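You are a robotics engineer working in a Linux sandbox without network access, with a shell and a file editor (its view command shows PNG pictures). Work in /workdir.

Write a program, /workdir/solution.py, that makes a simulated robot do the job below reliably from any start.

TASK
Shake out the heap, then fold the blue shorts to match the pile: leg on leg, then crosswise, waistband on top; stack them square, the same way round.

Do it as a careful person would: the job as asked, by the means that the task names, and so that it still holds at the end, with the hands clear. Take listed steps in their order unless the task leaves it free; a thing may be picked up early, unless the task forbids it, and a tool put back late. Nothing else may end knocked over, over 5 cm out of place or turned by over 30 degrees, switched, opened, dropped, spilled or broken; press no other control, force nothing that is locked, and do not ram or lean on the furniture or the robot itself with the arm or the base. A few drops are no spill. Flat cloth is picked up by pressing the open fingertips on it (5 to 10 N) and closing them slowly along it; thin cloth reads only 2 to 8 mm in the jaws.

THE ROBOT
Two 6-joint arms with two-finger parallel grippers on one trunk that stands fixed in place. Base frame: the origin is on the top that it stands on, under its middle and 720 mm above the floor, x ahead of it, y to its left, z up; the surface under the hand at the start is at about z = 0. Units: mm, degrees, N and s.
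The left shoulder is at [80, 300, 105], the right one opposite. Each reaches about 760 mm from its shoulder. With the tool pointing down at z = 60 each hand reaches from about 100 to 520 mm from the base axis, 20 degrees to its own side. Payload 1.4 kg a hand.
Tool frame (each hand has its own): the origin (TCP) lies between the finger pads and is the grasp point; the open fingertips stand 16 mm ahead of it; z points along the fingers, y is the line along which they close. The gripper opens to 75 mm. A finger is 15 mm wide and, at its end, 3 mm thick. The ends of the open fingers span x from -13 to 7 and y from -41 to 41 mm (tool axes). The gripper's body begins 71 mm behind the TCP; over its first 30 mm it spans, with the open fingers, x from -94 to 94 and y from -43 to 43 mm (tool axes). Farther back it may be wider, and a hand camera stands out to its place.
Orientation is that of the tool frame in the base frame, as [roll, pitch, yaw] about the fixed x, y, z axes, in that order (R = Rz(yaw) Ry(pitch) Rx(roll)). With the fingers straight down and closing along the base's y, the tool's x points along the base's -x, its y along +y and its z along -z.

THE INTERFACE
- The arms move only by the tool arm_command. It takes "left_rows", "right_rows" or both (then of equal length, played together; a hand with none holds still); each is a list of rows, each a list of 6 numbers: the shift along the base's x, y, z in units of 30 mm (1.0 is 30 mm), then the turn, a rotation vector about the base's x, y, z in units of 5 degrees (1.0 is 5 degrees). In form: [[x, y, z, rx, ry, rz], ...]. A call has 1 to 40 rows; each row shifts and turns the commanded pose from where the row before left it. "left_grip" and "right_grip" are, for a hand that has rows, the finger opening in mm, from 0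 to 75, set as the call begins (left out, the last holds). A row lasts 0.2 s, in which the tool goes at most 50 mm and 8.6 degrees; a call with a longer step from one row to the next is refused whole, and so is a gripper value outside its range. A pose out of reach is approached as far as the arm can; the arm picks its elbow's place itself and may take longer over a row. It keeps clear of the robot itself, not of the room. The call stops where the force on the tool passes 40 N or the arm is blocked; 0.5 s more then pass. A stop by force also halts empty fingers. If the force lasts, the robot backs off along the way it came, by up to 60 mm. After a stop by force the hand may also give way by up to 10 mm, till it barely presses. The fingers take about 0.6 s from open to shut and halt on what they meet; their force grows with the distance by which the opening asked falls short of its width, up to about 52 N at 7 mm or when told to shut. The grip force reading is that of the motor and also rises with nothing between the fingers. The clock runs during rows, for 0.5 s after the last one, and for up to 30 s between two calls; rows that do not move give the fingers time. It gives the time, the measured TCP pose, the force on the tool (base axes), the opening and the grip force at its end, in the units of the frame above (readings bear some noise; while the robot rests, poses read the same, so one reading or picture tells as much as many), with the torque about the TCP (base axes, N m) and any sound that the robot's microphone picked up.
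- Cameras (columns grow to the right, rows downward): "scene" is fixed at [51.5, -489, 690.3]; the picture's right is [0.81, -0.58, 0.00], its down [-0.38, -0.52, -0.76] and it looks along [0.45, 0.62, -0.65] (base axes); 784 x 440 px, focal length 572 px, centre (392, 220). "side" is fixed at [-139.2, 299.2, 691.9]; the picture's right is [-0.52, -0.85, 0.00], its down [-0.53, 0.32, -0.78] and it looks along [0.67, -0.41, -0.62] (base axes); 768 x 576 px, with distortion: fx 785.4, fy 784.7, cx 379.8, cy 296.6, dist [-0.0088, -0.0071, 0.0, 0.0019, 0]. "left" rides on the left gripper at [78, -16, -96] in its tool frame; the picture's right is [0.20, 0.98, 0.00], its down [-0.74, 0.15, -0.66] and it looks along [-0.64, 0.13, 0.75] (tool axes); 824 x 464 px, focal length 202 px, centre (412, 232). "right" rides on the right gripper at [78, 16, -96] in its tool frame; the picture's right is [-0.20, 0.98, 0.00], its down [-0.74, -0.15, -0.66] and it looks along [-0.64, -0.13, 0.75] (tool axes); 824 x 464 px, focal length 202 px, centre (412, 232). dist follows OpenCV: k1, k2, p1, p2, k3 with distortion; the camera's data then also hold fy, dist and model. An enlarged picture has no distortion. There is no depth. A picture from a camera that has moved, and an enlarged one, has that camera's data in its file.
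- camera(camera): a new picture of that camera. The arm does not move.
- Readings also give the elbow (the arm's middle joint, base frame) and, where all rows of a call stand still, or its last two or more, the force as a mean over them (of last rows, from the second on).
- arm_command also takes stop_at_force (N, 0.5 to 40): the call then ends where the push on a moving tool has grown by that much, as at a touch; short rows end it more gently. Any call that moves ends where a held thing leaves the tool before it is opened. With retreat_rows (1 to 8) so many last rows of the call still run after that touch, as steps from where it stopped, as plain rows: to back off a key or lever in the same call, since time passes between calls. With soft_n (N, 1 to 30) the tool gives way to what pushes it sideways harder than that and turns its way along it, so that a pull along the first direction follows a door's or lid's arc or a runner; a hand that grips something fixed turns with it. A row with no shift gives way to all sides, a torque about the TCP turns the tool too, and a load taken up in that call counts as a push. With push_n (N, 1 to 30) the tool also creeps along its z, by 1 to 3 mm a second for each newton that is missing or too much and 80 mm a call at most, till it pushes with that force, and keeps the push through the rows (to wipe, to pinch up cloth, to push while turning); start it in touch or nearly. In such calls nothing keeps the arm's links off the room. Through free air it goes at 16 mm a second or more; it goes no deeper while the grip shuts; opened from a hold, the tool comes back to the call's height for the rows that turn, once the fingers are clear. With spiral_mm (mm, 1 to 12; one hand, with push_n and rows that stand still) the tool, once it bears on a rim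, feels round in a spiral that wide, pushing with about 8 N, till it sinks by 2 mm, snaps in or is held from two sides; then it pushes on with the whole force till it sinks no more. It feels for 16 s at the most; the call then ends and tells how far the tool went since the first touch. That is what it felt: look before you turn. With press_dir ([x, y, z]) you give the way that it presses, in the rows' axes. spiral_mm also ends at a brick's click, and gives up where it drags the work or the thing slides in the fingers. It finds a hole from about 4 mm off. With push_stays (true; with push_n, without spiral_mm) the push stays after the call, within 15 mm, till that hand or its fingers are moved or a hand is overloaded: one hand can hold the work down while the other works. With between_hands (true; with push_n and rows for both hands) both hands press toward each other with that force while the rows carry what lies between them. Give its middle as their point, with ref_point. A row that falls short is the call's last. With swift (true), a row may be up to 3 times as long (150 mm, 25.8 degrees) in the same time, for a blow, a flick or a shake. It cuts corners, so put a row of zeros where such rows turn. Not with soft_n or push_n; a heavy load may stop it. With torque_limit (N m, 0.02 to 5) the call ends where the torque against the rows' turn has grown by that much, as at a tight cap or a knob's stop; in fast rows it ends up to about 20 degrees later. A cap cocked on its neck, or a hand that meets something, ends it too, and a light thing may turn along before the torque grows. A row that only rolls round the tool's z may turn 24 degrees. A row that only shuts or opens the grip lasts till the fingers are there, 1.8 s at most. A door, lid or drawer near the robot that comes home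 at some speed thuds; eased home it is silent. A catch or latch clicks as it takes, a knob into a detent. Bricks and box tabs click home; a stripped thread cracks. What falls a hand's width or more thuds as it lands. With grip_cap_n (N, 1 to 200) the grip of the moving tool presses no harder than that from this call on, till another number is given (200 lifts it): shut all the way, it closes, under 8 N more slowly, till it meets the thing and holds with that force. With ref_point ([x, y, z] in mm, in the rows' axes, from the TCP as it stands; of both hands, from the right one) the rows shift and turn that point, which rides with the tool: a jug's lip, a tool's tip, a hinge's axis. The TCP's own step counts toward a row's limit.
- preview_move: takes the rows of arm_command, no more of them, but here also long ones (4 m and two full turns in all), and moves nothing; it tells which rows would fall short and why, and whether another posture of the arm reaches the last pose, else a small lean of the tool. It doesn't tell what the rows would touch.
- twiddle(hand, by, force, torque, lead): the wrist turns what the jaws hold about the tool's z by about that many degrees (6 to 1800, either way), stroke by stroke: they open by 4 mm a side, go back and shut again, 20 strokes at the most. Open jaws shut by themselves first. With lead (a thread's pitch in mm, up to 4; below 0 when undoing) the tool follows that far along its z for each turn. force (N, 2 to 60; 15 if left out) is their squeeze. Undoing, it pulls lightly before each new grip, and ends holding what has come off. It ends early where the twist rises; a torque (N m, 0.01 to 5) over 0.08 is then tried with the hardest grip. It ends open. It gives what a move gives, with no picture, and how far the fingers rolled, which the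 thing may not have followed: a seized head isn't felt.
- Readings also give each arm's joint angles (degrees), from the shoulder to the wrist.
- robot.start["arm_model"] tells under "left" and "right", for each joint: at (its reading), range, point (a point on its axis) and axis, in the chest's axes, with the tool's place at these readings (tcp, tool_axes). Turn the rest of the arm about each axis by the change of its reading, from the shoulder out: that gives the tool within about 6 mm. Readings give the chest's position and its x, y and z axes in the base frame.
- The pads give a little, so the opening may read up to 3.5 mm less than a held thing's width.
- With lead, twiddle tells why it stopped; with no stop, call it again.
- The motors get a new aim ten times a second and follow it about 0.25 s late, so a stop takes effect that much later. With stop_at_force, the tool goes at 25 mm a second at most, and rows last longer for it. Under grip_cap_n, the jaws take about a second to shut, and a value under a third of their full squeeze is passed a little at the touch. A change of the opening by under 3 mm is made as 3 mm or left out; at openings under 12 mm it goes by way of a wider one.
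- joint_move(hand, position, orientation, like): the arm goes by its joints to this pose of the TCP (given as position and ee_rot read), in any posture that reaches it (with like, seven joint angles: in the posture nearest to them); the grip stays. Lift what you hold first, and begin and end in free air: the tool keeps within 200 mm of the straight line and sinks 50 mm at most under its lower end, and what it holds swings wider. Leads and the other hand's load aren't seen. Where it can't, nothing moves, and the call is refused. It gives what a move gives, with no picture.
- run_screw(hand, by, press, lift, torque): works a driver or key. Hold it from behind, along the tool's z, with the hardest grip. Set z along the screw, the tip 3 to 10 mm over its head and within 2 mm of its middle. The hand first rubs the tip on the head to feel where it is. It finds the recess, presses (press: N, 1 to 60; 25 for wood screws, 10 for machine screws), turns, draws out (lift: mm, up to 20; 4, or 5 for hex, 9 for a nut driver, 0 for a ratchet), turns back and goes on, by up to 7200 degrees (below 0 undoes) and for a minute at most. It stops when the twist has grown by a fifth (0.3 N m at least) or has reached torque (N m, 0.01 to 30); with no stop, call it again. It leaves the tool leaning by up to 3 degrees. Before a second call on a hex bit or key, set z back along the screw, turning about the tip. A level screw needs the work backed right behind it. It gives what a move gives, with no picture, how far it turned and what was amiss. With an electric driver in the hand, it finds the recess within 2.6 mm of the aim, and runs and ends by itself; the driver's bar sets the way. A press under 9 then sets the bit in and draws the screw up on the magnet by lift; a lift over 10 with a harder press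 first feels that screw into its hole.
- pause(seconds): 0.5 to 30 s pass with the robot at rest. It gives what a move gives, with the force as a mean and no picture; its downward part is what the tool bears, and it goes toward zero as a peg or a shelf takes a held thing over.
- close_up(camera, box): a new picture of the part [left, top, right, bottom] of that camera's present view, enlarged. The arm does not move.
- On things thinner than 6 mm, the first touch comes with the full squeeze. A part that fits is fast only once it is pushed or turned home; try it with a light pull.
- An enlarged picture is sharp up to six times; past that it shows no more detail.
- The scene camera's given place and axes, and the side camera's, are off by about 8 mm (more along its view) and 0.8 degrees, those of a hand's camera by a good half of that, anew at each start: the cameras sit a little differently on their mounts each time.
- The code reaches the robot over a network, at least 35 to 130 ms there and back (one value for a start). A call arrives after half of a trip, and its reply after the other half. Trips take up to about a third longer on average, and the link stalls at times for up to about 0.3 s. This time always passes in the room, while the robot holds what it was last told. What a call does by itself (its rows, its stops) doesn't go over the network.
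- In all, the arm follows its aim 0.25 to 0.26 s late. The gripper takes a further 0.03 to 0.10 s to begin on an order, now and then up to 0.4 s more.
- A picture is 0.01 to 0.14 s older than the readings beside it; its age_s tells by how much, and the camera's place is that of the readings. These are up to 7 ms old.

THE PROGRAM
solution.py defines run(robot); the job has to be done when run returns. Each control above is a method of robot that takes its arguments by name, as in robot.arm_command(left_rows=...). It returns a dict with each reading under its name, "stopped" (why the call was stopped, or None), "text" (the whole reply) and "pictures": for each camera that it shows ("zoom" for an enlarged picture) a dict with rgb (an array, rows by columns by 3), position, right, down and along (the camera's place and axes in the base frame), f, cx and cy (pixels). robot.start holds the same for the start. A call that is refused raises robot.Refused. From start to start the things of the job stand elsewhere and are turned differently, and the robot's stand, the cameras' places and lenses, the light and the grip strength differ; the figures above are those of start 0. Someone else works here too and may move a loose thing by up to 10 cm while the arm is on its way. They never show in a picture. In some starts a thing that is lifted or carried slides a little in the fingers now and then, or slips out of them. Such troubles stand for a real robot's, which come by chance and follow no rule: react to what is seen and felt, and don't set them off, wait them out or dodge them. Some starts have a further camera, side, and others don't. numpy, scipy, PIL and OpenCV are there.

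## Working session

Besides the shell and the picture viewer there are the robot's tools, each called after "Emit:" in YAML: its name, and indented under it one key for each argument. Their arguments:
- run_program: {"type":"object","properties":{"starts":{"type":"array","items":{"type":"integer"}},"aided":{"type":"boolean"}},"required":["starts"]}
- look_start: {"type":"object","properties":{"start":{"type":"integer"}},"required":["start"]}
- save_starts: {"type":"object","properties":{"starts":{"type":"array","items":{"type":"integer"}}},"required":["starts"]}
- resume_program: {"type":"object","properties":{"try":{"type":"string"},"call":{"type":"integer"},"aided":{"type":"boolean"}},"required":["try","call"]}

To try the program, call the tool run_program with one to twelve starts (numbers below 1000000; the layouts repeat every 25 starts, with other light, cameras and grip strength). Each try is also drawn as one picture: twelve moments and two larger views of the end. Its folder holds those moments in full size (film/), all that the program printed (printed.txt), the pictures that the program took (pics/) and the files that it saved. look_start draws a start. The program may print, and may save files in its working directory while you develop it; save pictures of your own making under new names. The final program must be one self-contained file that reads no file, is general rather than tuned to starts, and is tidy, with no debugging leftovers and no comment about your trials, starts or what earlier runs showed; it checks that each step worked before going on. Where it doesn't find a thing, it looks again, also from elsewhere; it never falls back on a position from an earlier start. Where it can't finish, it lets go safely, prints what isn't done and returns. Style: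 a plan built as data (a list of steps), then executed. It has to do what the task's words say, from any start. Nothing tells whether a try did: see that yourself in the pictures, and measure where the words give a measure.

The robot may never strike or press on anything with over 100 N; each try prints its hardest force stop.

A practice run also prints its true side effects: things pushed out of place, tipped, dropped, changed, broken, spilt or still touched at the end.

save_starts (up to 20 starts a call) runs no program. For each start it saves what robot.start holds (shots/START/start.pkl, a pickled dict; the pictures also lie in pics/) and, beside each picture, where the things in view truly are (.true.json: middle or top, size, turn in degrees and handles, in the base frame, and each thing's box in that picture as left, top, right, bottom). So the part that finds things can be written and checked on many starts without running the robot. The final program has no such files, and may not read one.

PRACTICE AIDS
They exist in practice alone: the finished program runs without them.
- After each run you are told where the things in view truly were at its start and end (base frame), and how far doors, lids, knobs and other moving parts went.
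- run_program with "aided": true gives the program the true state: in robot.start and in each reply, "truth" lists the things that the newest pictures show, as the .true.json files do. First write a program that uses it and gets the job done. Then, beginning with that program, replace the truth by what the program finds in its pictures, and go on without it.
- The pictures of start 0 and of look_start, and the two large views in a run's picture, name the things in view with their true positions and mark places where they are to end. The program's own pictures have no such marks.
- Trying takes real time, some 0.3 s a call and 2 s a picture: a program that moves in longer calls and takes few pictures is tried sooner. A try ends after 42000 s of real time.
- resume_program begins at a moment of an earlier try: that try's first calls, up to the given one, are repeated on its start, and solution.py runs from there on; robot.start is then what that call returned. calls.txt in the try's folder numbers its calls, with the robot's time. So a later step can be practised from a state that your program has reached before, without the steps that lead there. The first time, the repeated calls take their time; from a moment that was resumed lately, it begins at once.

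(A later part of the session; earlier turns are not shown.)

```bash
cd /workdir; mkdir -p dev view; cat > dev/survey.py <<'E'
import pickle,json,glob,numpy as np,cv2
for s in range(40):
    d=pickle.load(open(f'shots/{s}/start.pkl','rb'))
    th={}
    for f in glob.glob(f'shots/{s}/pics/*.true.json'):
        for t in json.load(open(f))['things']:
            t.pop('box',None)
            th[(t['name'],tuple(t.get('centre',t.get('top',[]))))]=t
    p=d['pictures']
    print('==',s,list(p),'scene',p['scene']['position'],p['scene']['along'],p['scene']['f'],p['scene']['rgb'].shape,'dist' in p['scene'],'hand',p['left']['f'],p['left']['rgb'].shape,'dist' in p['left'],d['chest position'],d['arm_model']['left']['point'][0], d['left_position'])
    for k,t in th.items():
        print('   ',t['name'],t.get('centre'),t.get('size'),t.get('yaw'),t.get('lies_open'),t.get('foot_top_z'))
ims=[]
for s in range(40):
    im=cv2.imread(f'shots/{s}/pics/000_scene.png'); im=cv2.resize(im,(480,300)); cv2.putText(im,str(s),(5,25),0,1,(0,0,255),2); ims.append(im)
for k in range(2):
    cv2.imwrite(f'view/scenes{k}.jpg',np.vstack([np.hstack(ims[k*20+i*4:k*20+i*4+4]) for i in range(5)]))
E
python3 dev/survey.py
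```

```text
== 0 ['scene', 'right', 'left', 'side'] scene [  51.5 -489.   690.3] [ 0.4451  0.6206 -0.6455] 571.7 (440, 784, 3) False hand 202.0 (464, 824, 3) False [0.0, -0.0, 105.0] [60.0, 300.0, -40.9] [397.7, 293.4, 112.3]
    blue shorts [412.0, 127.0, 34.0] None None 0.18 None
    folded shorts [438.0, -299.0, 34.0] [317.0, 278.0, 16.0] 93.0 None [26.0, 42.0]
    folded shorts [457.0, -297.0, 18.0] [317.0, 278.0, 16.0] 91.0 None [7.0, 28.0]
    clothes board [443.0, -302.0, 5.0] [330.0, 350.0, 10.0] 92.0 None [0.0, 10.0]
== 1 ['scene', 'right', 'left', 'side'] scene [ 209.2 -542.8  750.1] [ 0.1214  0.6861 -0.7173] 481.9 (440, 784, 3) False hand 202.0 (464, 824, 3) False [0.0, -0.0, 105.1] [60.0, 300.0, -40.9] [397.8, 293.3, 112.5]
    blue shorts [326.0, 227.0, 34.0] None None 0.18 None
    folded shorts [329.0, -240.0, 34.0] [317.0, 278.0, 16.0] 92.0 None [26.0, 42.0]
    folded shorts [348.0, -238.0, 18.0] [317.0, 278.0, 16.0] 90.0 None [7.0, 28.0]
    clothes board [333.0, -244.0, 5.0] [330.0, 350.0, 10.0] 91.0 None [0.0, 10.0]
    clay pot [350.0, -680.0, 43.0] [268.0, 218.0, 86.0] 90.0 None [0.0, 86.0]
== 2 ['scene', 'right', 'left', 'side'] scene [-243.   309.7  682.1] [ 0.7091 -0.3377 -0.6189] 604.4 (440, 784, 3) False hand 202.0 (464, 824, 3) False [-0.1, 0.2, 104.9] [60.0, 300.0, -40.9] [397.5, 294.0, 112.6]
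    blue shorts [334.0, 230.0, 34.0] None None 0.18 None
    folded shorts [357.0, -284.0, 34.0] [317.0, 278.0, 16.0] 90.0 None [26.0, 42.0]
    folded shorts [376.0, -281.0, 18.0] [317.0, 278.0, 16.0] 88.0 None [7.0, 28.0]
    clothes board [361.0, -287.0, 5.0] [330.0, 350.0, 10.0] 89.0 None [0.0, 10.0]
    clay pot [350.0, -680.0, 43.0] [268.0, 218.0, 86.0] 90.0 None [0.0, 86.0]
== 3 ['scene', 'right', 'left', 'side'] scene [ 179.7 -457.8  799.3] [ 0.1944  0.5858 -0.7868] 497.7 (440, 784, 3) False hand 202.0 (464, 824, 3) False [0.0, 0.1, 105.1] [60.0, 300.0, -40.9] [398.2, 293.8, 113.5]
    blue shorts [431.0, 189.0, 34.0] None None 0.18 None
    folded shorts [391.0, -302.0, 34.0] [317.0, 278.0, 16.0] 87.0 None [26.0, 42.0]
    folded shorts [411.0, -306.0, 18.0] [317.0, 278.0, 16.0] 84.0 None [7.0, 28.0]
    clothes board [395.0, -306.0, 5.0] [330.0, 350.0, 10.0] 85.0 None [0.0, 10.0]
    clay pot [400.0, -730.0, 43.0] [268.0, 218.0, 86.0] 90.0 None [0.0, 86.0]
== 4 ['scene', 'right', 'left', 'side'] scene [ 173.1 -465.   770.5] [ 0.2416  0.5928 -0.7683] 513.3 (440, 784, 3) False hand 202.0 (464, 824, 3) False [0.2, 0.1, 104.7] [60.0, 300.0, -40.9] [398.0, 293.5, 113.3]
    blue shorts [409.0, 94.0, 34.0] None None 0.18 None
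    folded shorts [433.0, -359.0, 34.0] [317.0, 278.0, 16.0] 89.0 None [26.0, 42.0]
    folded shorts [453.0, -360.0, 18.0] [317.0, 278.0, 16.0] 86.0 None [7.0, 28.0]
    clothes board [437.0, -363.0, 5.0] [330.0, 350.0, 10.0] 88.0 None [0.0, 10.0]
== 5 ['scene', 'right', 'left', 'side'] scene [ 223.9 -497.8  772.7] [ 0.1204  0.6312 -0.7662] 482.8 (440, 784, 3) False hand 202.0 (464, 824, 3) False [0.1, -0.2, 105.0] [60.0, 300.0, -40.9] [398.1, 292.8, 112.0]
    blue shorts [441.0, 187.0, 34.0] None None 0.18 None
    folded shorts [404.0, -276.0, 34.0] [317.0, 278.0, 16.0] 93.0 None [26.0, 42.0]
    folded shorts [423.0, -274.0, 18.0] [317.0, 278.0, 16.0] 90.0 None [7.0, 28.0]
    clothes board [408.0, -280.0, 5.0] [330.0, 350.0, 10.0] 92.0 None [0.0, 10.0]
    clay pot [400.0, -730.0, 43.0] [268.0, 218.0, 86.0] 90.0 None [0.0, 86.0]
== 6 ['scene', 'right', 'left', 'side'] scene [ 216.9 -504.4  747.7] [ 0.1667  0.6394 -0.7505] 500.4 (440, 784, 3) False hand 202.0 (464, 824, 3) False [0.1, 0.1, 105.1] [60.0, 300.0, -40.9] [397.9, 292.4, 114.3]
    blue shorts [399.0, 113.0, 34.0] None None 0.18 None
    folded shorts [441.0, -354.0, 34.0] [317.0, 278.0, 16.0] 97.0 None [26.0, 42.0]
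    folded shorts [459.0, -355.0, 18.0] [317.0, 278.0, 16.0] 94.0 None [7.0, 28.0]
    clothes board [446.0, -358.0, 5.0] [330.0, 350.0, 10.0] 96.0 None [0.0, 10.0]
== 7 ['scene', 'right', 'left', 'side'] scene [209.9 960.6 790.2] [ 0.0608 -0.8154 -0.5757] 604.4 (440, 784, 3) False hand 202.0 (464, 824, 3) False [-0.0, 0.0, 104.9] [60.0, 300.0, -40.9] [397.4, 293.9, 113.6]
    blue shorts [342.0, 94.0, 34.0] None None 0.18 None
    folded shorts [338.0, -361.0, 34.0] [317.0, 278.0, 16.0] 94.0 None [26.0, 42.0]
    clothes board [342.0, -365.0, 5.0] [330.0, 350.0, 10.0] 92.0 None [0.0, 10.0]
== 8 ['scene', 'right', 'left', 'side'] scene [ 290.8 -533.7  732.5] [ 0.0613  0.6681 -0.7415] 493.7 (440, 784, 3) False hand 202.0 (464, 824, 3) False [-0.0, -0.0, 105.0] [60.0, 300.0, -40.9] [397.9, 293.4, 113.3]
    blue shorts [417.0, 89.0, 34.0] None None 0.18 None
    folded shorts [443.0, -360.0, 34.0] [317.0, 278.0, 16.0] 95.0 None [26.0, 42.0]
    folded shorts [462.0, -360.0, 18.0] [317.0, 278.0, 16.0] 93.0 None [7.0, 28.0]
    clothes board [448.0, -363.0, 5.0] [330.0, 350.0, 10.0] 94.0 None [0.0, 10.0]
== 9 ['scene', 'right', 'left', 'side'] scene [ 283.8 -517.4  746.6] [ 0.0698  0.6478 -0.7586] 492.6 (440, 784, 3) False hand 202.0 (464, 824, 3) False [0.1, -0.0, 105.2] [60.0, 300.0, -40.9] [398.8, 293.2, 112.9]
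    blue shorts [402.0, 141.0, 34.0] None None 0.18 None
    folded shorts [449.0, -299.0, 34.0] [317.0, 278.0, 16.0] 91.0 None [26.0, 42.0]
    folded shorts [469.0, -296.0, 18.0] [317.0, 278.0, 16.0] 88.0 None [7.0, 28.0]
    clothes board [453.0, -303.0, 5.0] [330.0, 350.0, 10.0] 90.0 None [0.0, 10.0]
== 10 ['scene', 'right', 'left', 'side'] scene [ 67.4 891.  789.1] [ 0.2699 -0.7723 -0.5751] 604.4 (440, 784, 3) False hand 202.0 (464, 824, 3) False [0.0, -0.0, 104.9] [60.0, 300.0, -40.9] [398.1, 294.0, 112.7]
    blue shorts [437.0, 148.0, 34.0] None None 0.18 None
    folded shorts [450.0, -295.0, 34.0] [317.0, 278.0, 16.0] 93.0 None [26.0, 42.0]
    folded shorts [469.0, -293.0, 18.0] [317.0, 278.0, 16.0] 90.0 None [7.0, 28.0]
    clothes board [454.0, -298.0, 5.0] [330.0, 350.0, 10.0] 92.0 None [0.0, 10.0]
== 11 ['scene', 'right', 'left', 'side'] scene [ 179.6 -579.5  671.5] [ 0.197   0.7448 -0.6375] 512.1 (440, 784, 3) False hand 202.0 (464, 824, 3) False [-0.0, -0.1, 104.9] [60.0, 300.0, -40.9] [397.7, 293.3, 112.9]
    blue shorts [462.0, 167.0, 34.0] None None 0.18 None
    folded shorts [388.0, -271.0, 34.0] [317.0, 278.0, 16.0] 94.0 None [26.0, 42.0]
    folded shorts [407.0, -270.0, 18.0] [317.0, 278.0, 16.0] 91.0 None [7.0, 28.0]
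    clothes board [393.0, -274.0, 5.0] [330.0, 350.0, 10.0] 93.0 None [0.0, 10.0]
    clay pot [400.0, -730.0, 43.0] [268.0, 218.0, 86.0] 90.0 None [0.0, 86.0]
== 12 ['scene', 'right', 'left', 'side'] scene [ 824.1 -399.5  634.6] [-0.5809  0.6077 -0.5415] 604.4 (440, 784, 3) False hand 202.0 (464, 824, 3) False [0.0, -0.0, 104.9] [60.0, 300.0, -40.9] [397.3, 292.4, 105.0]
    blue shorts [421.0, 96.0, 34.0] None None 0.18 None
    folded shorts [447.0, -342.0, 34.0] [317.0, 278.0, 16.0] 94.0 None [26.0, 42.0]
    folded shorts [465.0, -340.0, 18.0] [317.0, 278.0, 16.0] 91.0 None [7.0, 28.0]
    clothes board [451.0, -345.0, 5.0] [330.0, 350.0, 10.0] 92.0 None [0.0, 10.0]
== 13 ['scene', 'right', 'left', 'side'] scene [ 319.3 -511.5  761.3] [-0.1125  0.6301 -0.7683] 436.2 (440, 784, 3) False hand 202.0 (464, 824, 3) False [0.1, -0.1, 105.0] [60.0, 300.0, -40.9] [397.5, 293.2, 115.5]
    blue shorts [255.0, 246.0, 34.0] None None 0.18 None
    folded shorts [510.0, -101.0, 34.0] [317.0, 278.0, 16.0] 138.0 None [26.0, 42.0]
    folded shorts [522.0, -87.0, 18.0] [317.0, 278.0, 16.0] 136.0 None [7.0, 28.0]
    clothes board [515.0, -100.0, 5.0] [330.0, 350.0, 10.0] 137.0 None [0.0, 10.0]
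    table gas stove [566.0, -665.0, 50.0] [340.0, 270.0, 100.0] -45.0 None [0.0, 100.0]
== 14 ['scene', 'right', 'left', 'side'] scene [910.4 147.3 608.1] [-0.8276 -0.0767 -0.5561] 604.4 (440, 784, 3) False hand 202.0 (464, 824, 3) False [-0.0, 0.0, 105.0] [60.0, 300.0, -40.9] [397.1, 292.8, 113.1]
    blue shorts [396.0, 134.0, 34.0] None None 0.18 None
    folded shorts [346.0, -314.0, 34.0] [317.0, 278.0, 16.0] 92.0 None [26.0, 42.0]
    folded shorts [365.0, -311.0, 18.0] [317.0, 278.0, 16.0] 89.0 None [7.0, 28.0]
    clothes board [350.0, -318.0, 5.0] [330.0, 350.0, 10.0] 90.0 None [0.0, 10.0]
== 15 ['scene', 'right', 'left', 'side'] scene [ 940.3 -631.9  848.4] [-0.5592  0.5558 -0.6151] 604.4 (440, 784, 3) False hand 202.0 (464, 824, 3) False [-0.1, 0.1, 105.0] [60.0, 300.0, -40.9] [397.5, 293.4, 113.1]
    blue shorts [388.0, 185.0, 34.0] None None 0.18 None
    folded shorts [334.0, -343.0, 34.0] [317.0, 278.0, 16.0] 92.0 None [26.0, 42.0]
    folded shorts [354.0, -340.0, 18.0] [317.0, 278.0, 16.0] 89.0 None [7.0, 28.0]
    clothes board [339.0, -347.0, 5.0] [330.0, 350.0, 10.0] 90.0 None [0.0, 10.0]
== 16 ['scene', 'right', 'left', 'side'] scene [ 850.6 -206.   696.2] [-0.6755  0.4091 -0.6134] 604.4 (440, 784, 3) False hand 202.0 (464, 824, 3) False [-0.1, -0.1, 105.1] [60.0, 300.0, -40.9] [397.8, 293.3, 115.2]
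    blue shorts [384.0, 216.0, 34.0] None None 0.18 None
    folded shorts [394.0, -256.0, 34.0] [317.0, 278.0, 16.0] 95.0 None [26.0, 42.0]
    folded shorts [413.0, -255.0, 18.0] [317.0, 278.0, 16.0] 92.0 None [7.0, 28.0]
    clothes board [399.0, -259.0, 5.0] [330.0, 350.0, 10.0] 93.0 None [0.0, 10.0]
    clay pot [400.0, -730.0, 43.0] [268.0, 218.0, 86.0] 90.0 None [0.0, 86.0]
== 17 ['scene', 'right', 'left', 'side'] scene [ 15.  826.6 886.2] [ 0.2914 -0.6865 -0.6661] 604.4 (440, 784, 3) False hand 202.0 (464, 824, 3) False [-0.1, -0.0, 105.1] [60.0, 300.0, -40.9] [397.3, 292.5, 112.8]
    blue shorts [395.0, 225.0, 34.0] None None 0.18 None
    folded shorts [387.0, -245.0, 34.0] [317.0, 278.0, 16.0] 88.0 None [26.0, 42.0]
    folded shorts [408.0, -246.0, 18.0] [317.0, 278.0, 16.0] 85.0 None [7.0, 28.0]
    clothes board [391.0, -248.0, 5.0] [330.0, 350.0, 10.0] 87.0 None [0.0, 10.0]
    clay pot [400.0, -730.0, 43.0] [268.0, 218.0, 86.0] 90.0 None [0.0, 86.0]
== 18 ['scene', 'right', 'left', 'side'] scene [ 219.6 -504.   779.7] [ 0.099   0.6434 -0.7591] 469.1 (440, 784, 3) False hand 202.0 (464, 824, 3) False [0.1, -0.0, 105.2] [60.0, 300.0, -40.9] [398.6, 293.0, 113.2]
    blue shorts [425.0, 208.0, 34.0] None None 0.18 None
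    folded shorts [349.0, -272.0, 34.0] [317.0, 278.0, 16.0] 94.0 None [26.0, 42.0]
    folded shorts [368.0, -271.0, 18.0] [317.0, 278.0, 16.0] 91.0 None [7.0, 28.0]
    clothes board [353.0, -276.0, 5.0] [330.0, 350.0, 10.0] 93.0 None [0.0, 10.0]
    clay pot [350.0, -680.0, 43.0] [268.0, 218.0, 86.0] 90.0 None [0.0, 86.0]
== 19 ['scene', 'right', 'left', 'side'] scene [-184.5  273.4  773.3] [ 0.6148 -0.3521 -0.7057] 604.4 (440, 784, 3) False hand 202.0 (464, 824, 3) False [0.1, 0.1, 105.1] [60.0, 300.0, -40.9] [396.0, 293.8, 116.7]
    blue shorts [337.0, 128.0, 34.0] None None 0.18 None
    folded shorts [338.0, -340.0, 34.0] [317.0, 278.0, 16.0] 87.0 None [26.0, 42.0]
    folded shorts [358.0, -343.0, 18.0] [317.0, 278.0, 16.0] 84.0 None [7.0, 28.0]
    clothes board [341.0, -344.0, 5.0] [330.0, 350.0, 10.0] 86.0 None [0.0, 10.0]
== 20 ['scene', 'right', 'left', 'side'] scene [926.7 147.5 645.6] [-0.7853 -0.0137 -0.619 ] 604.4 (440, 784, 3) False hand 202.0 (464, 824, 3) False [-0.1, -0.1, 104.9] [60.0, 300.0, -40.9] [398.1, 293.6, 113.5]
    blue shorts [472.0, 200.0, 34.0] None None 0.18 None
    folded shorts [394.0, -249.0, 34.0] [317.0, 278.0, 16.0] 89.0 None [26.0, 42.0]
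    folded shorts [414.0, -249.0, 18.0] [317.0, 278.0, 16.0] 87.0 None [7.0, 28.0]
    clothes board [398.0, -253.0, 5.0] [330.0, 350.0, 10.0] 88.0 None [0.0, 10.0]
    clay pot [400.0, -730.0, 43.0] [268.0, 218.0, 86.0] 90.0 None [0.0, 86.0]
== 21 ['scene', 'right', 'left', 'side'] scene [710.9 154.3 818.8] [-0.5199 -0.253  -0.8159] 604.4 (440, 784, 3) False hand 202.0 (464, 824, 3) False [0.1, -0.1, 105.0] [60.0, 300.0, -40.9] [398.5, 292.8, 112.7]
    blue shorts [369.0, 210.0, 34.0] None None 0.18 None
    folded shorts [300.0, -274.0, 34.0] [317.0, 278.0, 16.0] 91.0 None [26.0, 42.0]
    folded shorts [319.0, -271.0, 18.0] [317.0, 278.0, 16.0] 89.0 None [7.0, 28.0]
    clothes board [304.0, -278.0, 5.0] [330.0, 350.0, 10.0] 90.0 None [0.0, 10.0]
== 22 ['scene', 'right', 'left', 'side'] scene [-218.8 -224.3  661.4] [ 0.6919  0.2777 -0.6665] 604.4 (440, 784, 3) False hand 202.0 (464, 824, 3) False [-0.1, -0.0, 105.0] [60.0, 300.0, -40.9] [398.4, 294.2, 112.4]
    blue shorts [293.0, -215.0, 34.0] None None 0.18 None
== 23 ['scene', 'right', 'left', 'side'] scene [ 261.6 -516.3  743.5] [ 0.1079  0.6709 -0.7337] 452.3 (440, 784, 3) False hand 202.0 (464, 824, 3) False [-0.2, 0.0, 105.2] [60.0, 300.0, -40.9] [398.6, 293.0, 112.1]
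    blue shorts [423.0, 211.0, 34.0] None None 0.18 None
    folded shorts [439.0, -284.0, 34.0] [317.0, 278.0, 16.0] 90.0 None [26.0, 42.0]
    folded shorts [459.0, -283.0, 18.0] [317.0, 278.0, 16.0] 87.0 None [7.0, 28.0]
    clothes board [443.0, -288.0, 5.0] [330.0, 350.0, 10.0] 89.0 None [0.0, 10.0]
    clay pot [450.0, -680.0, 43.0] [268.0, 218.0, 86.0] 90.0 None [0.0, 86.0]
== 24 ['scene', 'right', 'left', 'side'] scene [ 110.1 -475.5  761.7] [ 0.3071  0.6114 -0.7293] 528.7 (440, 784, 3) False hand 202.0 (464, 824, 3) False [-0.1, -0.1, 105.0] [60.0, 300.0, -40.9] [398.2, 293.9, 112.7]
    blue shorts [443.0, 165.0, 34.0] None None 0.18 None
    folded shorts [383.0, -287.0, 34.0] [317.0, 278.0, 16.0] 90.0 None [26.0, 42.0]
    folded shorts [403.0, -286.0, 18.0] [317.0, 278.0, 16.0] 87.0 None [7.0, 28.0]
    clothes board [387.0, -291.0, 5.0] [330.0, 350.0, 10.0] 89.0 None [0.0, 10.0]
    clay pot [400.0, -730.0, 43.0] [268.0, 218.0, 86.0] 90.0 None [0.0, 86.0]
== 25 ['scene', 'right', 'left', 'side'] scene [816.9  87.4 789.2] [-0.5755 -0.2011 -0.7927] 604.4 (440, 784, 3) False hand 202.0 (464, 824, 3) False [0.1, 0.1, 105.0] [60.0, 300.0, -40.9] [397.7, 293.2, 112.2]
    blue shorts [412.0, 127.0, 34.0] None None 0.18 None
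    folded shorts [438.0, -299.0, 34.0] [317.0, 278.0, 16.0] 93.0 None [26.0, 42.0]
    folded shorts [457.0, -297.0, 18.0] [317.0, 278.0, 16.0] 91.0 None [7.0, 28.0]
    clothes board [443.0, -302.0, 5.0] [330.0, 350.0, 10.0] 92.0 None [0.0, 10.0]
== 26 ['scene', 'right', 'left', 'side'] scene [-341.3  179.3  628.2] [ 0.8335 -0.1845 -0.5208] 604.4 (440, 784, 3) False hand 202.0 (464, 824, 3) False [-0.1, -0.1, 105.1] [60.0, 300.0, -40.9] [397.7, 293.1, 112.3]
    blue shorts [326.0, 227.0, 34.0] None None 0.18 None
    folded shorts [329.0, -240.0, 34.0] [317.0, 278.0, 16.0] 92.0 None [26.0, 42.0]
    folded shorts [348.0, -238.0, 18.0] [317.0, 278.0, 16.0] 90.0 None [7.0, 28.0]
    clothes board [333.0, -244.0, 5.0] [330.0, 350.0, 10.0] 91.0 None [0.0, 10.0]
    clay pot [350.0, -680.0, 43.0] [268.0, 218.0, 86.0] 90.0 None [0.0, 86.0]
== 27 ['scene', 'right', 'left', 'side'] scene [-231.7  240.2  732. ] [ 0.6931 -0.2615 -0.6718] 604.4 (440, 784, 3) False hand 202.0 (464, 824, 3) False [-0.1, -0.2, 104.9] [60.0, 300.0, -40.9] [397.8, 294.0, 112.5]
    blue shorts [334.0, 230.0, 34.0] None None 0.18 None
    folded shorts [357.0, -284.0, 34.0] [317.0, 278.0, 16.0] 90.0 None [26.0, 42.0]
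    folded shorts [376.0, -281.0, 18.0] [317.0, 278.0, 16.0] 88.0 None [7.0, 28.0]
    clothes board [361.0, -287.0, 5.0] [330.0, 350.0, 10.0] 89.0 None [0.0, 10.0]
    clay pot [350.0, -680.0, 43.0] [268.0, 218.0, 86.0] 90.0 None [0.0, 86.0]
== 28 ['scene', 'right', 'left', 'side'] scene [ 241.8 -501.3  766.3] [ 0.0928  0.637  -0.7653] 480.8 (440, 784, 3) False hand 202.0 (464, 824, 3) False [0.0, 0.0, 105.1] [60.0, 300.0, -40.9] [398.5, 293.8, 113.5]
    blue shorts [431.0, 189.0, 34.0] None None 0.18 None
    folded shorts [391.0, -302.0, 34.0] [317.0, 278.0, 16.0] 87.0 None [26.0, 42.0]
    folded shorts [411.0, -306.0, 18.0] [317.0, 278.0, 16.0] 84.0 None [7.0, 28.0]
    clothes board [395.0, -306.0, 5.0] [330.0, 350.0, 10.0] 85.0 None [0.0, 10.0]
    clay pot [400.0, -730.0, 43.0] [268.0, 218.0, 86.0] 90.0 None [0.0, 86.0]
== 29 ['scene', 'right', 'left', 'side'] scene [ 226.7 -441.9  802.5] [ 0.1489  0.556  -0.8177] 498.3 (440, 784, 3) False hand 202.0 (464, 824, 3) False [-0.1, 0.0, 105.0] [60.0, 300.0, -40.9] [397.9, 293.5, 113.3]
    blue shorts [409.0, 94.0, 34.0] None None 0.18 None
    folded shorts [433.0, -359.0, 34.0] [317.0, 278.0, 16.0] 89.0 None [26.0, 42.0]
    folded shorts [453.0, -360.0, 18.0] [317.0, 278.0, 16.0] 86.0 None [7.0, 28.0]
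    clothes board [437.0, -363.0, 5.0] [330.0, 350.0, 10.0] 88.0 None [0.0, 10.0]
== 30 ['scene', 'right', 'left', 'side'] scene [ 894.9 -284.9  605. ] [-0.7039  0.4986 -0.5059] 604.4 (440, 784, 3) False hand 202.0 (464, 824, 3) False [0.1, 0.1, 105.0] [60.0, 300.0, -40.9] [398.2, 292.5, 112.1]
    blue shorts [441.0, 187.0, 34.0] None None 0.18 None
    folded shorts [404.0, -276.0, 34.0] [317.0, 278.0, 16.0] 93.0 None [26.0, 42.0]
    folded shorts [423.0, -274.0, 18.0] [317.0, 278.0, 16.0] 90.0 None [7.0, 28.0]
    clothes board [408.0, -280.0, 5.0] [330.0, 350.0, 10.0] 92.0 None [0.0, 10.0]
    clay pot [400.0, -730.0, 43.0] [268.0, 218.0, 86.0] 90.0 None [0.0, 86.0]
== 31 ['scene', 'right', 'left', 'side'] scene [ 226.2 -509.1  745.4] [ 0.1509  0.6445 -0.7495] 498.6 (440, 784, 3) False hand 202.0 (464, 824, 3) False [0.1, 0.0, 105.1] [60.0, 300.0, -40.9] [397.4, 292.4, 114.2]
    blue shorts [399.0, 113.0, 34.0] None None 0.18 None
    folded shorts [441.0, -354.0, 34.0] [317.0, 278.0, 16.0] 97.0 None [26.0, 42.0]
    folded shorts [459.0, -355.0, 18.0] [317.0, 278.0, 16.0] 94.0 None [7.0, 28.0]
    clothes board [446.0, -358.0, 5.0] [330.0, 350.0, 10.0] 96.0 None [0.0, 10.0]
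== 32 ['scene', 'right', 'left', 'side'] scene [ 170.9 -500.7  790.6] [ 0.154   0.6139 -0.7742] 540.6 (440, 784, 3) False hand 202.0 (464, 824, 3) False [-0.0, -0.0, 105.0] [60.0, 300.0, -40.9] [397.1, 294.0, 113.7]
    blue shorts [342.0, 94.0, 34.0] None None 0.18 None
    folded shorts [338.0, -361.0, 34.0] [317.0, 278.0, 16.0] 94.0 None [26.0, 42.0]
    folded shorts [357.0, -360.0, 18.0] [317.0, 278.0, 16.0] 91.0 None [7.0, 28.0]
    clothes board [342.0, -365.0, 5.0] [330.0, 350.0, 10.0] 92.0 None [0.0, 10.0]
== 33 ['scene', 'right', 'left', 'side'] scene [830.6  60.8 780.7] [-0.605  -0.1649 -0.7789] 604.4 (440, 784, 3) False hand 202.0 (464, 824, 3) False [0.1, -0.0, 105.1] [60.0, 300.0, -40.9] [398.1, 293.4, 113.4]
    blue shorts [417.0, 89.0, 34.0] None None 0.18 None
    folded shorts [443.0, -360.0, 34.0] [317.0, 278.0, 16.0] 95.0 None [26.0, 42.0]
    folded shorts [462.0, -360.0, 18.0] [317.0, 278.0, 16.0] 93.0 None [7.0, 28.0]
    clothes board [448.0, -363.0, 5.0] [330.0, 350.0, 10.0] 94.0 None [0.0, 10.0]
== 34 ['scene', 'right', 'left', 'side'] scene [ 261.1 -565.3  692.4] [ 0.0967  0.7185 -0.6888] 501.9 (440, 784, 3) False hand 202.0 (464, 824, 3) False [-0.0, -0.1, 104.9] [60.0, 300.0, -40.9] [399.1, 293.1, 112.9]
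    blue shorts [402.0, 141.0, 34.0] None None 0.18 None
    folded shorts [449.0, -299.0, 34.0] [317.0, 278.0, 16.0] 91.0 None [26.0, 42.0]
    folded shorts [469.0, -296.0, 18.0] [317.0, 278.0, 16.0] 88.0 None [7.0, 28.0]
    clothes board [453.0, -303.0, 5.0] [330.0, 350.0, 10.0] 90.0 None [0.0, 10.0]
== 35 ['scene', 'right', 'left', 'side'] scene [ 160.6 -498.   737.1] [ 0.2635  0.6353 -0.7259] 517.5 (440, 784, 3) False hand 202.0 (464, 824, 3) False [0.1, 0.0, 105.1] [60.0, 300.0, -40.9] [398.2, 293.8, 112.6]
    blue shorts [437.0, 148.0, 34.0] None None 0.18 None
    folded shorts [450.0, -295.0, 34.0] [317.0, 278.0, 16.0] 93.0 None [26.0, 42.0]
    folded shorts [469.0, -293.0, 18.0] [317.0, 278.0, 16.0] 90.0 None [7.0, 28.0]
    clothes board [454.0, -298.0, 5.0] [330.0, 350.0, 10.0] 92.0 None [0.0, 10.0]
== 36 ['scene', 'right', 'left', 'side'] scene [ 138.  -512.1  731.8] [ 0.2622  0.6603 -0.7037] 514.0 (440, 784, 3) False hand 202.0 (464, 824, 3) False [0.0, 0.1, 105.0] [60.0, 300.0, -40.9] [397.7, 293.1, 112.9]
    blue shorts [462.0, 167.0, 34.0] None None 0.18 None
    folded shorts [388.0, -271.0, 34.0] [317.0, 278.0, 16.0] 94.0 None [26.0, 42.0]
    clothes board [393.0, -274.0, 5.0] [330.0, 350.0, 10.0] 93.0 None [0.0, 10.0]
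    clay pot [400.0, -730.0, 43.0] [268.0, 218.0, 86.0] 90.0 None [0.0, 86.0]
== 37 ['scene', 'right', 'left', 'side'] scene [213.4 456.9 789.9] [ 0.1926 -0.5176 -0.8337] 604.4 (440, 784, 3) False hand 202.0 (464, 824, 3) False [0.1, 0.0, 105.0] [60.0, 300.0, -40.9] [397.4, 292.4, 105.1]
    blue shorts [421.0, 96.0, 34.0] None None 0.18 None
    folded shorts [447.0, -342.0, 34.0] [317.0, 278.0, 16.0] 94.0 None [26.0, 42.0]
    folded shorts [465.0, -340.0, 18.0] [317.0, 278.0, 16.0] 91.0 None [7.0, 28.0]
    clothes board [451.0, -345.0, 5.0] [330.0, 350.0, 10.0] 92.0 None [0.0, 10.0]
== 38 ['scene', 'right', 'left', 'side'] scene [-246.7  311.1  569.8] [ 0.7296 -0.3772 -0.5705] 604.4 (440, 784, 3) False hand 202.0 (464, 824, 3) False [0.1, 0.0, 104.9] [60.0, 300.0, -40.9] [397.6, 292.8, 112.5]
    blue shorts [255.0, 246.0, 34.0] None None 0.18 None
    folded shorts [510.0, -101.0, 34.0] [317.0, 278.0, 16.0] 138.0 None [26.0, 42.0]
    folded shorts [522.0, -87.0, 18.0] [317.0, 278.0, 16.0] 136.0 None [7.0, 28.0]
    clothes board [515.0, -100.0, 5.0] [330.0, 350.0, 10.0] 137.0 None [0.0, 10.0]
    table gas stove [566.0, -665.0, 50.0] [340.0, 270.0, 100.0] -45.0 None [0.0, 100.0]
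== 39 ['scene', 'right', 'left', 'side'] scene [ 186.3 -505.4  787.9] [ 0.1309  0.6181 -0.7752] 533.6 (440, 784, 3) False hand 202.0 (464, 824, 3) False [-0.1, 0.0, 105.1] [60.0, 300.0, -40.9] [397.4, 292.8, 113.0]
    blue shorts [396.0, 134.0, 34.0] None None 0.18 None
    folded shorts [346.0, -314.0, 34.0] [317.0, 278.0, 16.0] 92.0 None [26.0, 42.0]
    folded shorts [365.0, -311.0, 18.0] [317.0, 278.0, 16.0] 89.0 None [7.0, 28.0]
    clothes board [350.0, -318.0, 5.0] [330.0, 350.0, 10.0] 90.0 None [0.0, 10.0]
```

View /workdir/view/scenes0.jpg

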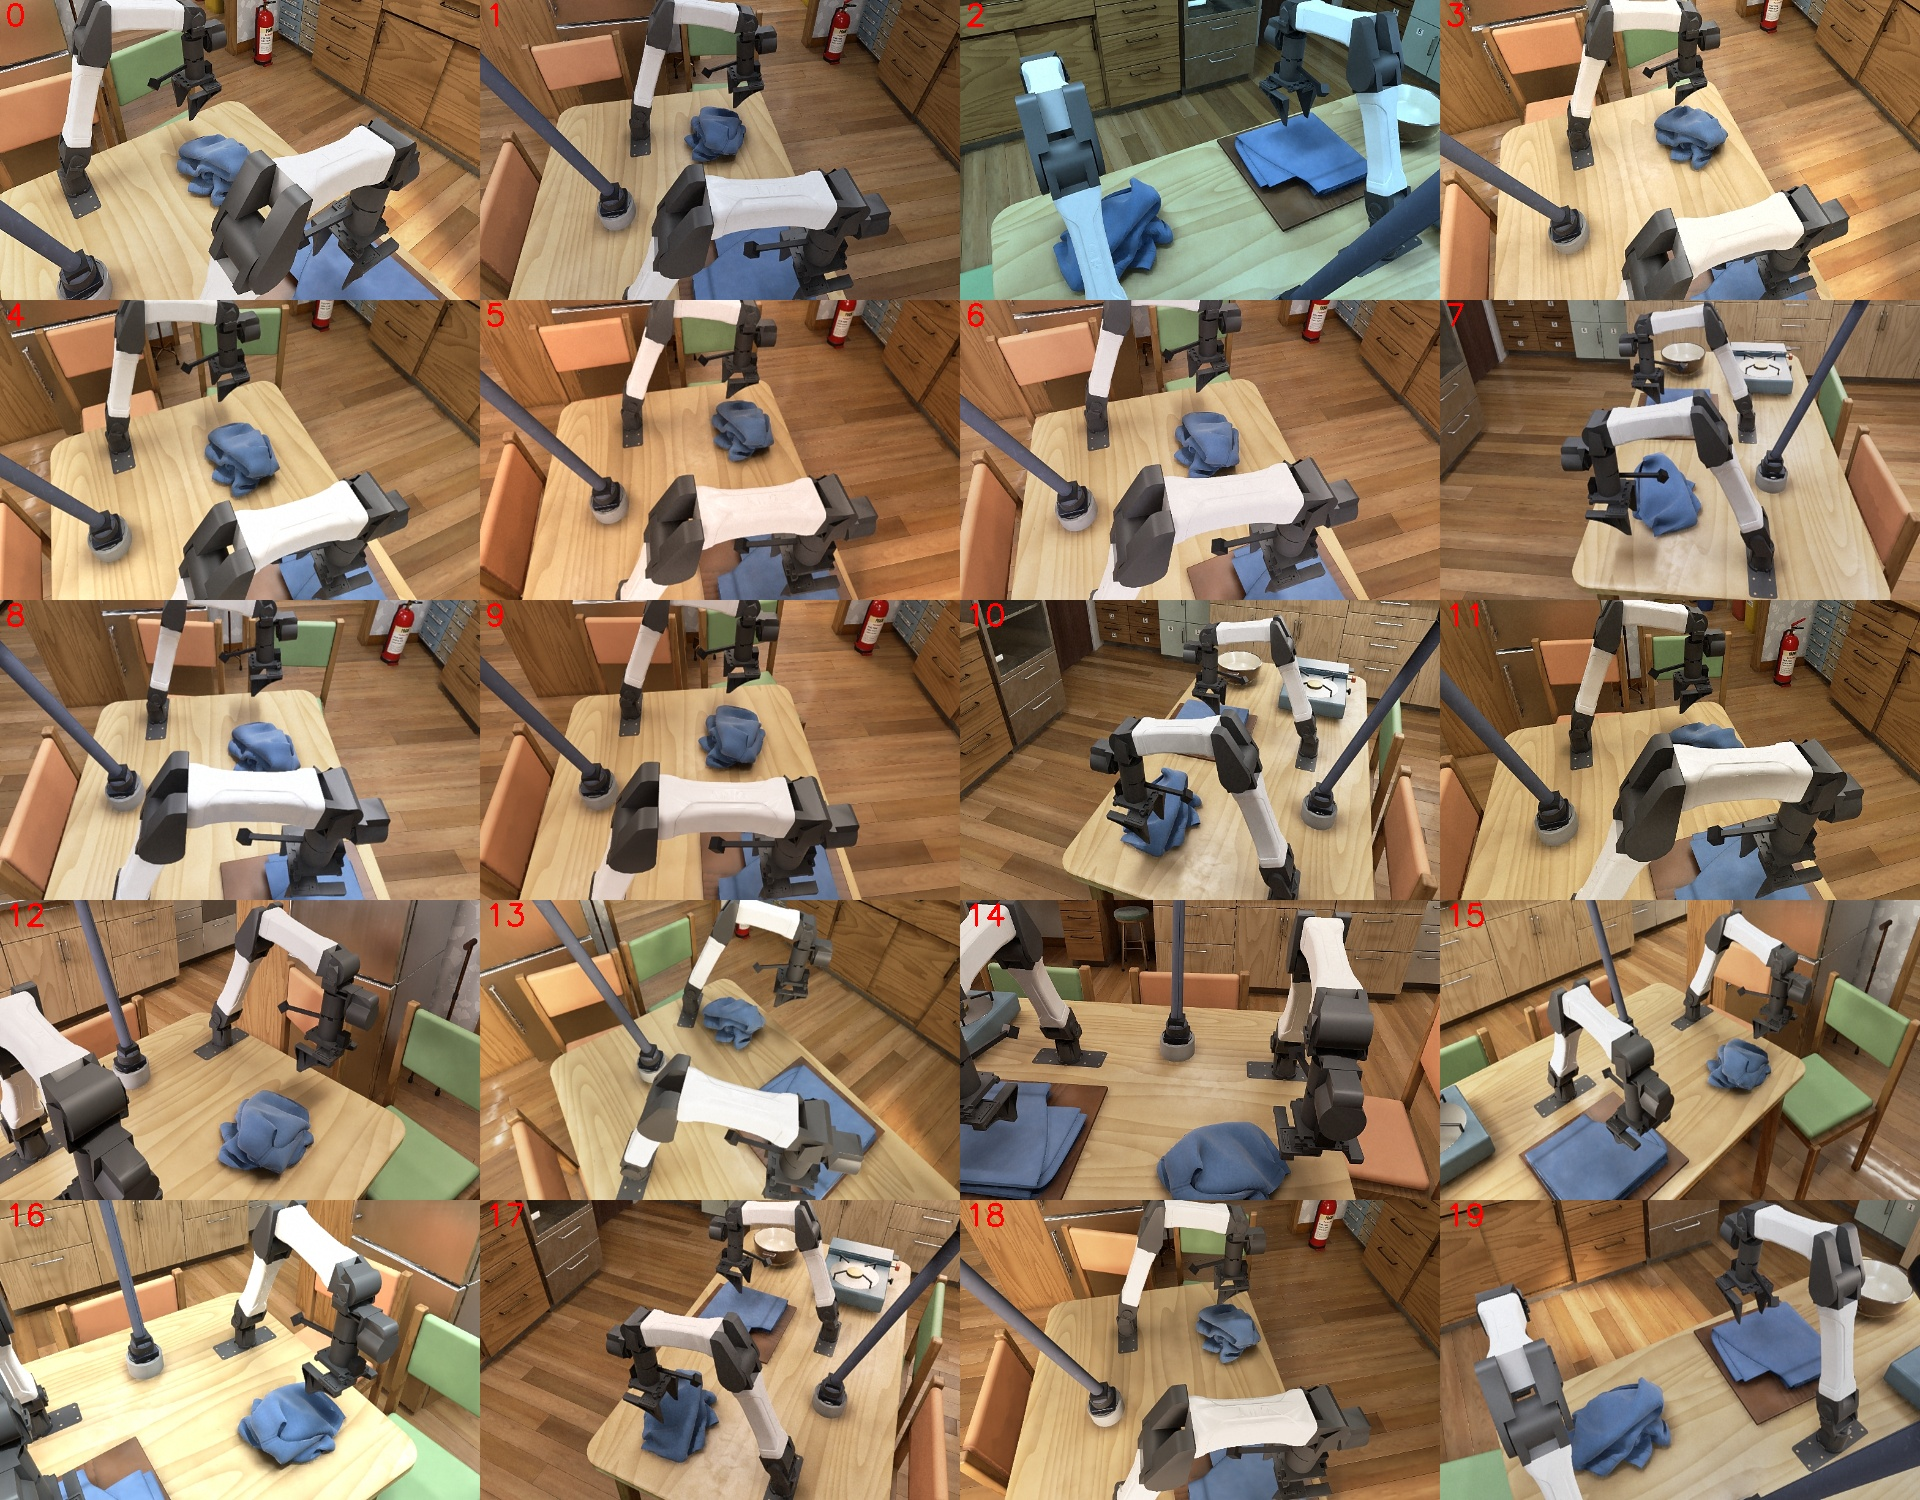

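View /workdir/view/scenes1.jpg

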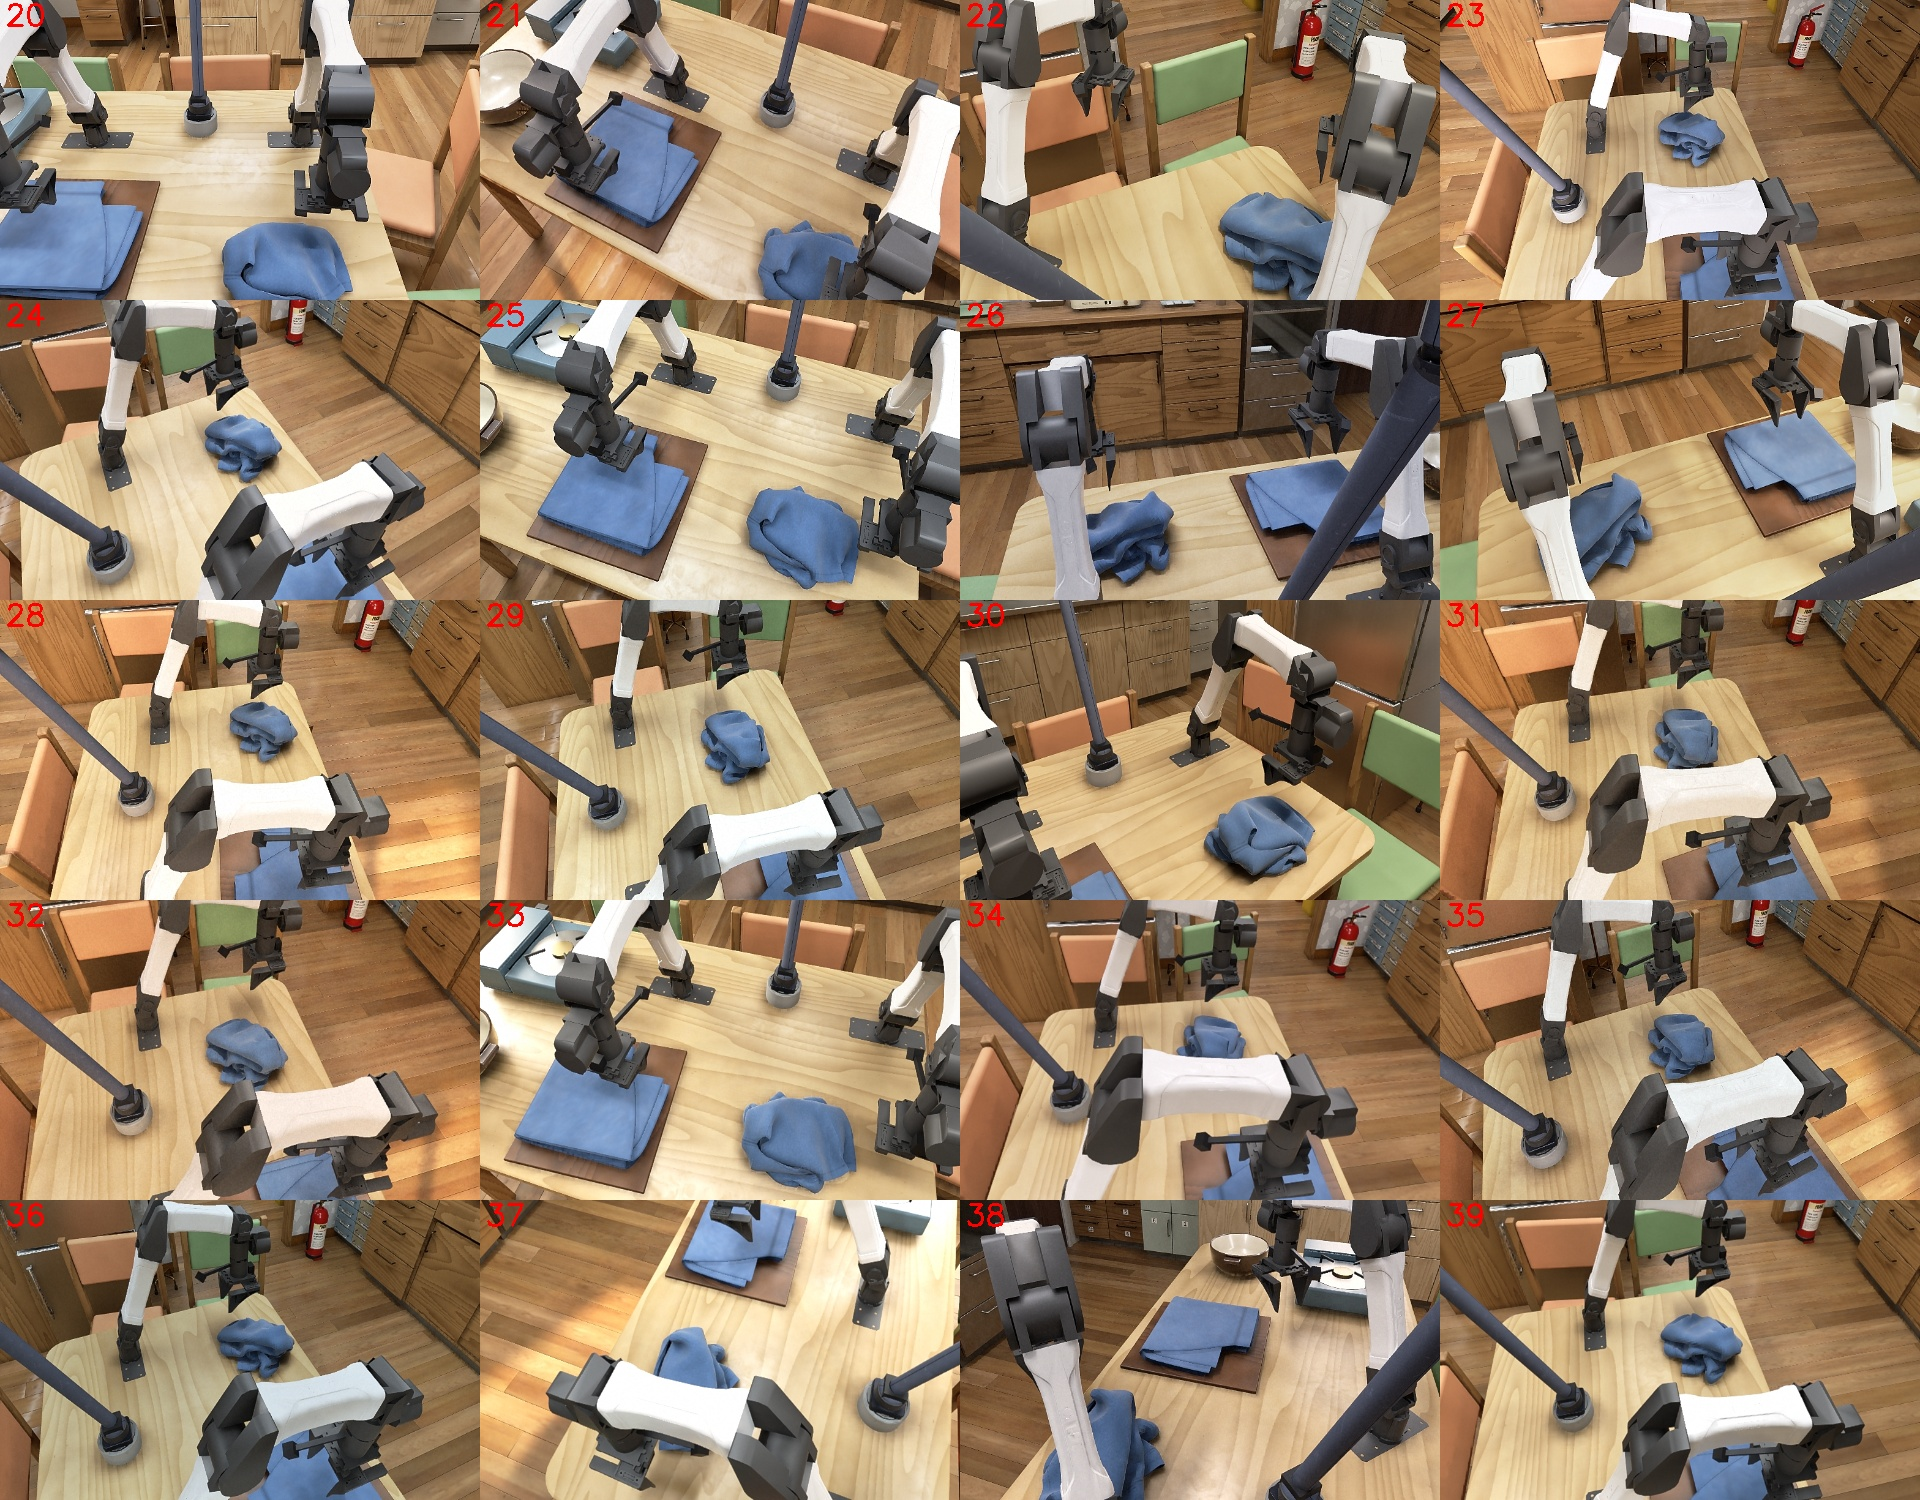

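```bash
cd /workdir; cat > dev/survey2.py <<'E'
import pickle,json,glob,numpy as np,cv2
np.set_printoptions(suppress=True,linewidth=200)
for s in range(25):
    for f in glob.glob(f'shots/{s}/pics/*.true.json'):
        t=[t for t in json.load(open(f))['things'] if t['name']=='blue shorts']
        if t: break
    t=t[0]
    c=np.array(t['centre']); o=np.array(t['own_corners']+[t['neck']])-[c[0],c[1],0]
    v=o[1]-o[0]; a=np.arctan2(v[1],v[0])
    R=np.array([[np.cos(a),np.sin(a),0],[-np.sin(a),np.cos(a),0],[0,0,1]])
    print(s,round(np.degrees(a)),(o@R.T).round().astype(int).tolist(),t['top_z'])
ims=[]
for s in [13,22,38]:
    row=[]
    for c in ['scene','side','left','right']:
        im=cv2.imread(f'shots/{s}/pics/000_{c}.png'); row.append(cv2.resize(im,(480,320)))
    ims.append(np.hstack(row))
cv2.imwrite('view/a.jpg',np.vstack(ims))
E
python3 dev/survey2.py
```

```text
0 82 [[-13, -44, 1], [117, -44, 1], [123, 60, 5], [-23, 96, 2], [77, 16, 1]] 115.0
1 69 [[-14, -45, 1], [116, -45, 1], [122, 59, 5], [-23, 95, 2], [77, 15, 1]] 115.0
2 91 [[-14, -45, 1], [116, -45, 1], [122, 59, 5], [-23, 96, 2], [76, 15, 1]] 115.0
3 106 [[-14, -45, 1], [116, -45, 1], [122, 58, 5], [-23, 96, 2], [77, 15, 1]] 115.0
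4 86 [[-14, -45, 1], [116, -45, 1], [122, 60, 5], [-24, 95, 2], [76, 15, 1]] 115.0
5 86 [[-14, -45, 1], [115, -45, 1], [122, 59, 5], [-23, 96, 2], [76, 14, 1]] 115.0
6 78 [[-13, -45, 1], [117, -45, 1], [123, 59, 5], [-22, 95, 2], [77, 14, 1]] 115.0
7 105 [[-14, -45, 1], [116, -45, 1], [123, 59, 5], [-23, 95, 2], [76, 15, 1]] 115.0
8 98 [[-14, -45, 1], [116, -45, 1], [122, 60, 5], [-24, 96, 2], [77, 16, 1]] 115.0
9 70 [[-13, -45, 1], [117, -45, 1], [123, 59, 5], [-23, 95, 2], [77, 15, 1]] 115.0
10 74 [[-13, -44, 1], [117, -44, 1], [123, 59, 5], [-22, 96, 2], [77, 16, 1]] 115.0
11 106 [[-13, -44, 1], [117, -44, 1], [122, 61, 5], [-24, 96, 2], [77, 16, 1]] 115.0
12 101 [[-13, -44, 1], [117, -44, 1], [123, 60, 5], [-23, 95, 2], [76, 16, 1]] 115.0
13 132 [[-14, -44, 1], [116, -44, 1], [122, 60, 5], [-23, 96, 2], [76, 16, 1]] 115.0
14 116 [[-14, -44, 1], [116, -44, 1], [122, 59, 5], [-22, 95, 2], [77, 16, 1]] 115.0
15 103 [[-13, -45, 1], [117, -45, 1], [123, 58, 5], [-22, 95, 2], [77, 14, 1]] 115.0
16 88 [[-13, -45, 1], [117, -45, 1], [122, 60, 5], [-24, 95, 2], [76, 16, 1]] 115.0
17 85 [[-14, -44, 1], [116, -44, 1], [122, 60, 5], [-23, 95, 2], [76, 15, 1]] 115.0
18 97 [[-14, -45, 1], [116, -45, 1], [122, 59, 5], [-23, 95, 2], [76, 15, 1]] 115.0
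19 71 [[-14, -44, 1], [116, -44, 1], [122, 60, 5], [-24, 95, 2], [76, 16, 1]] 115.0
20 93 [[-13, -44, 1], [117, -44, 1], [122, 60, 5], [-23, 95, 2], [77, 16, 1]] 115.0
21 96 [[-14, -45, 1], [117, -45, 1], [123, 59, 5], [-23, 96, 2], [77, 15, 1]] 115.0
22 56 [[-14, -45, 1], [117, -45, 1], [122, 59, 5], [-24, 95, 2], [77, 15, 1]] 115.0
23 115 [[-14, -44, 1], [116, -44, 1], [122, 59, 5], [-23, 95, 2], [77, 15, 1]] 115.0
24 93 [[-13, -44, 1], [117, -44, 1], [122, 60, 5], [-23, 95, 2], [77, 15, 1]] 115.0
```

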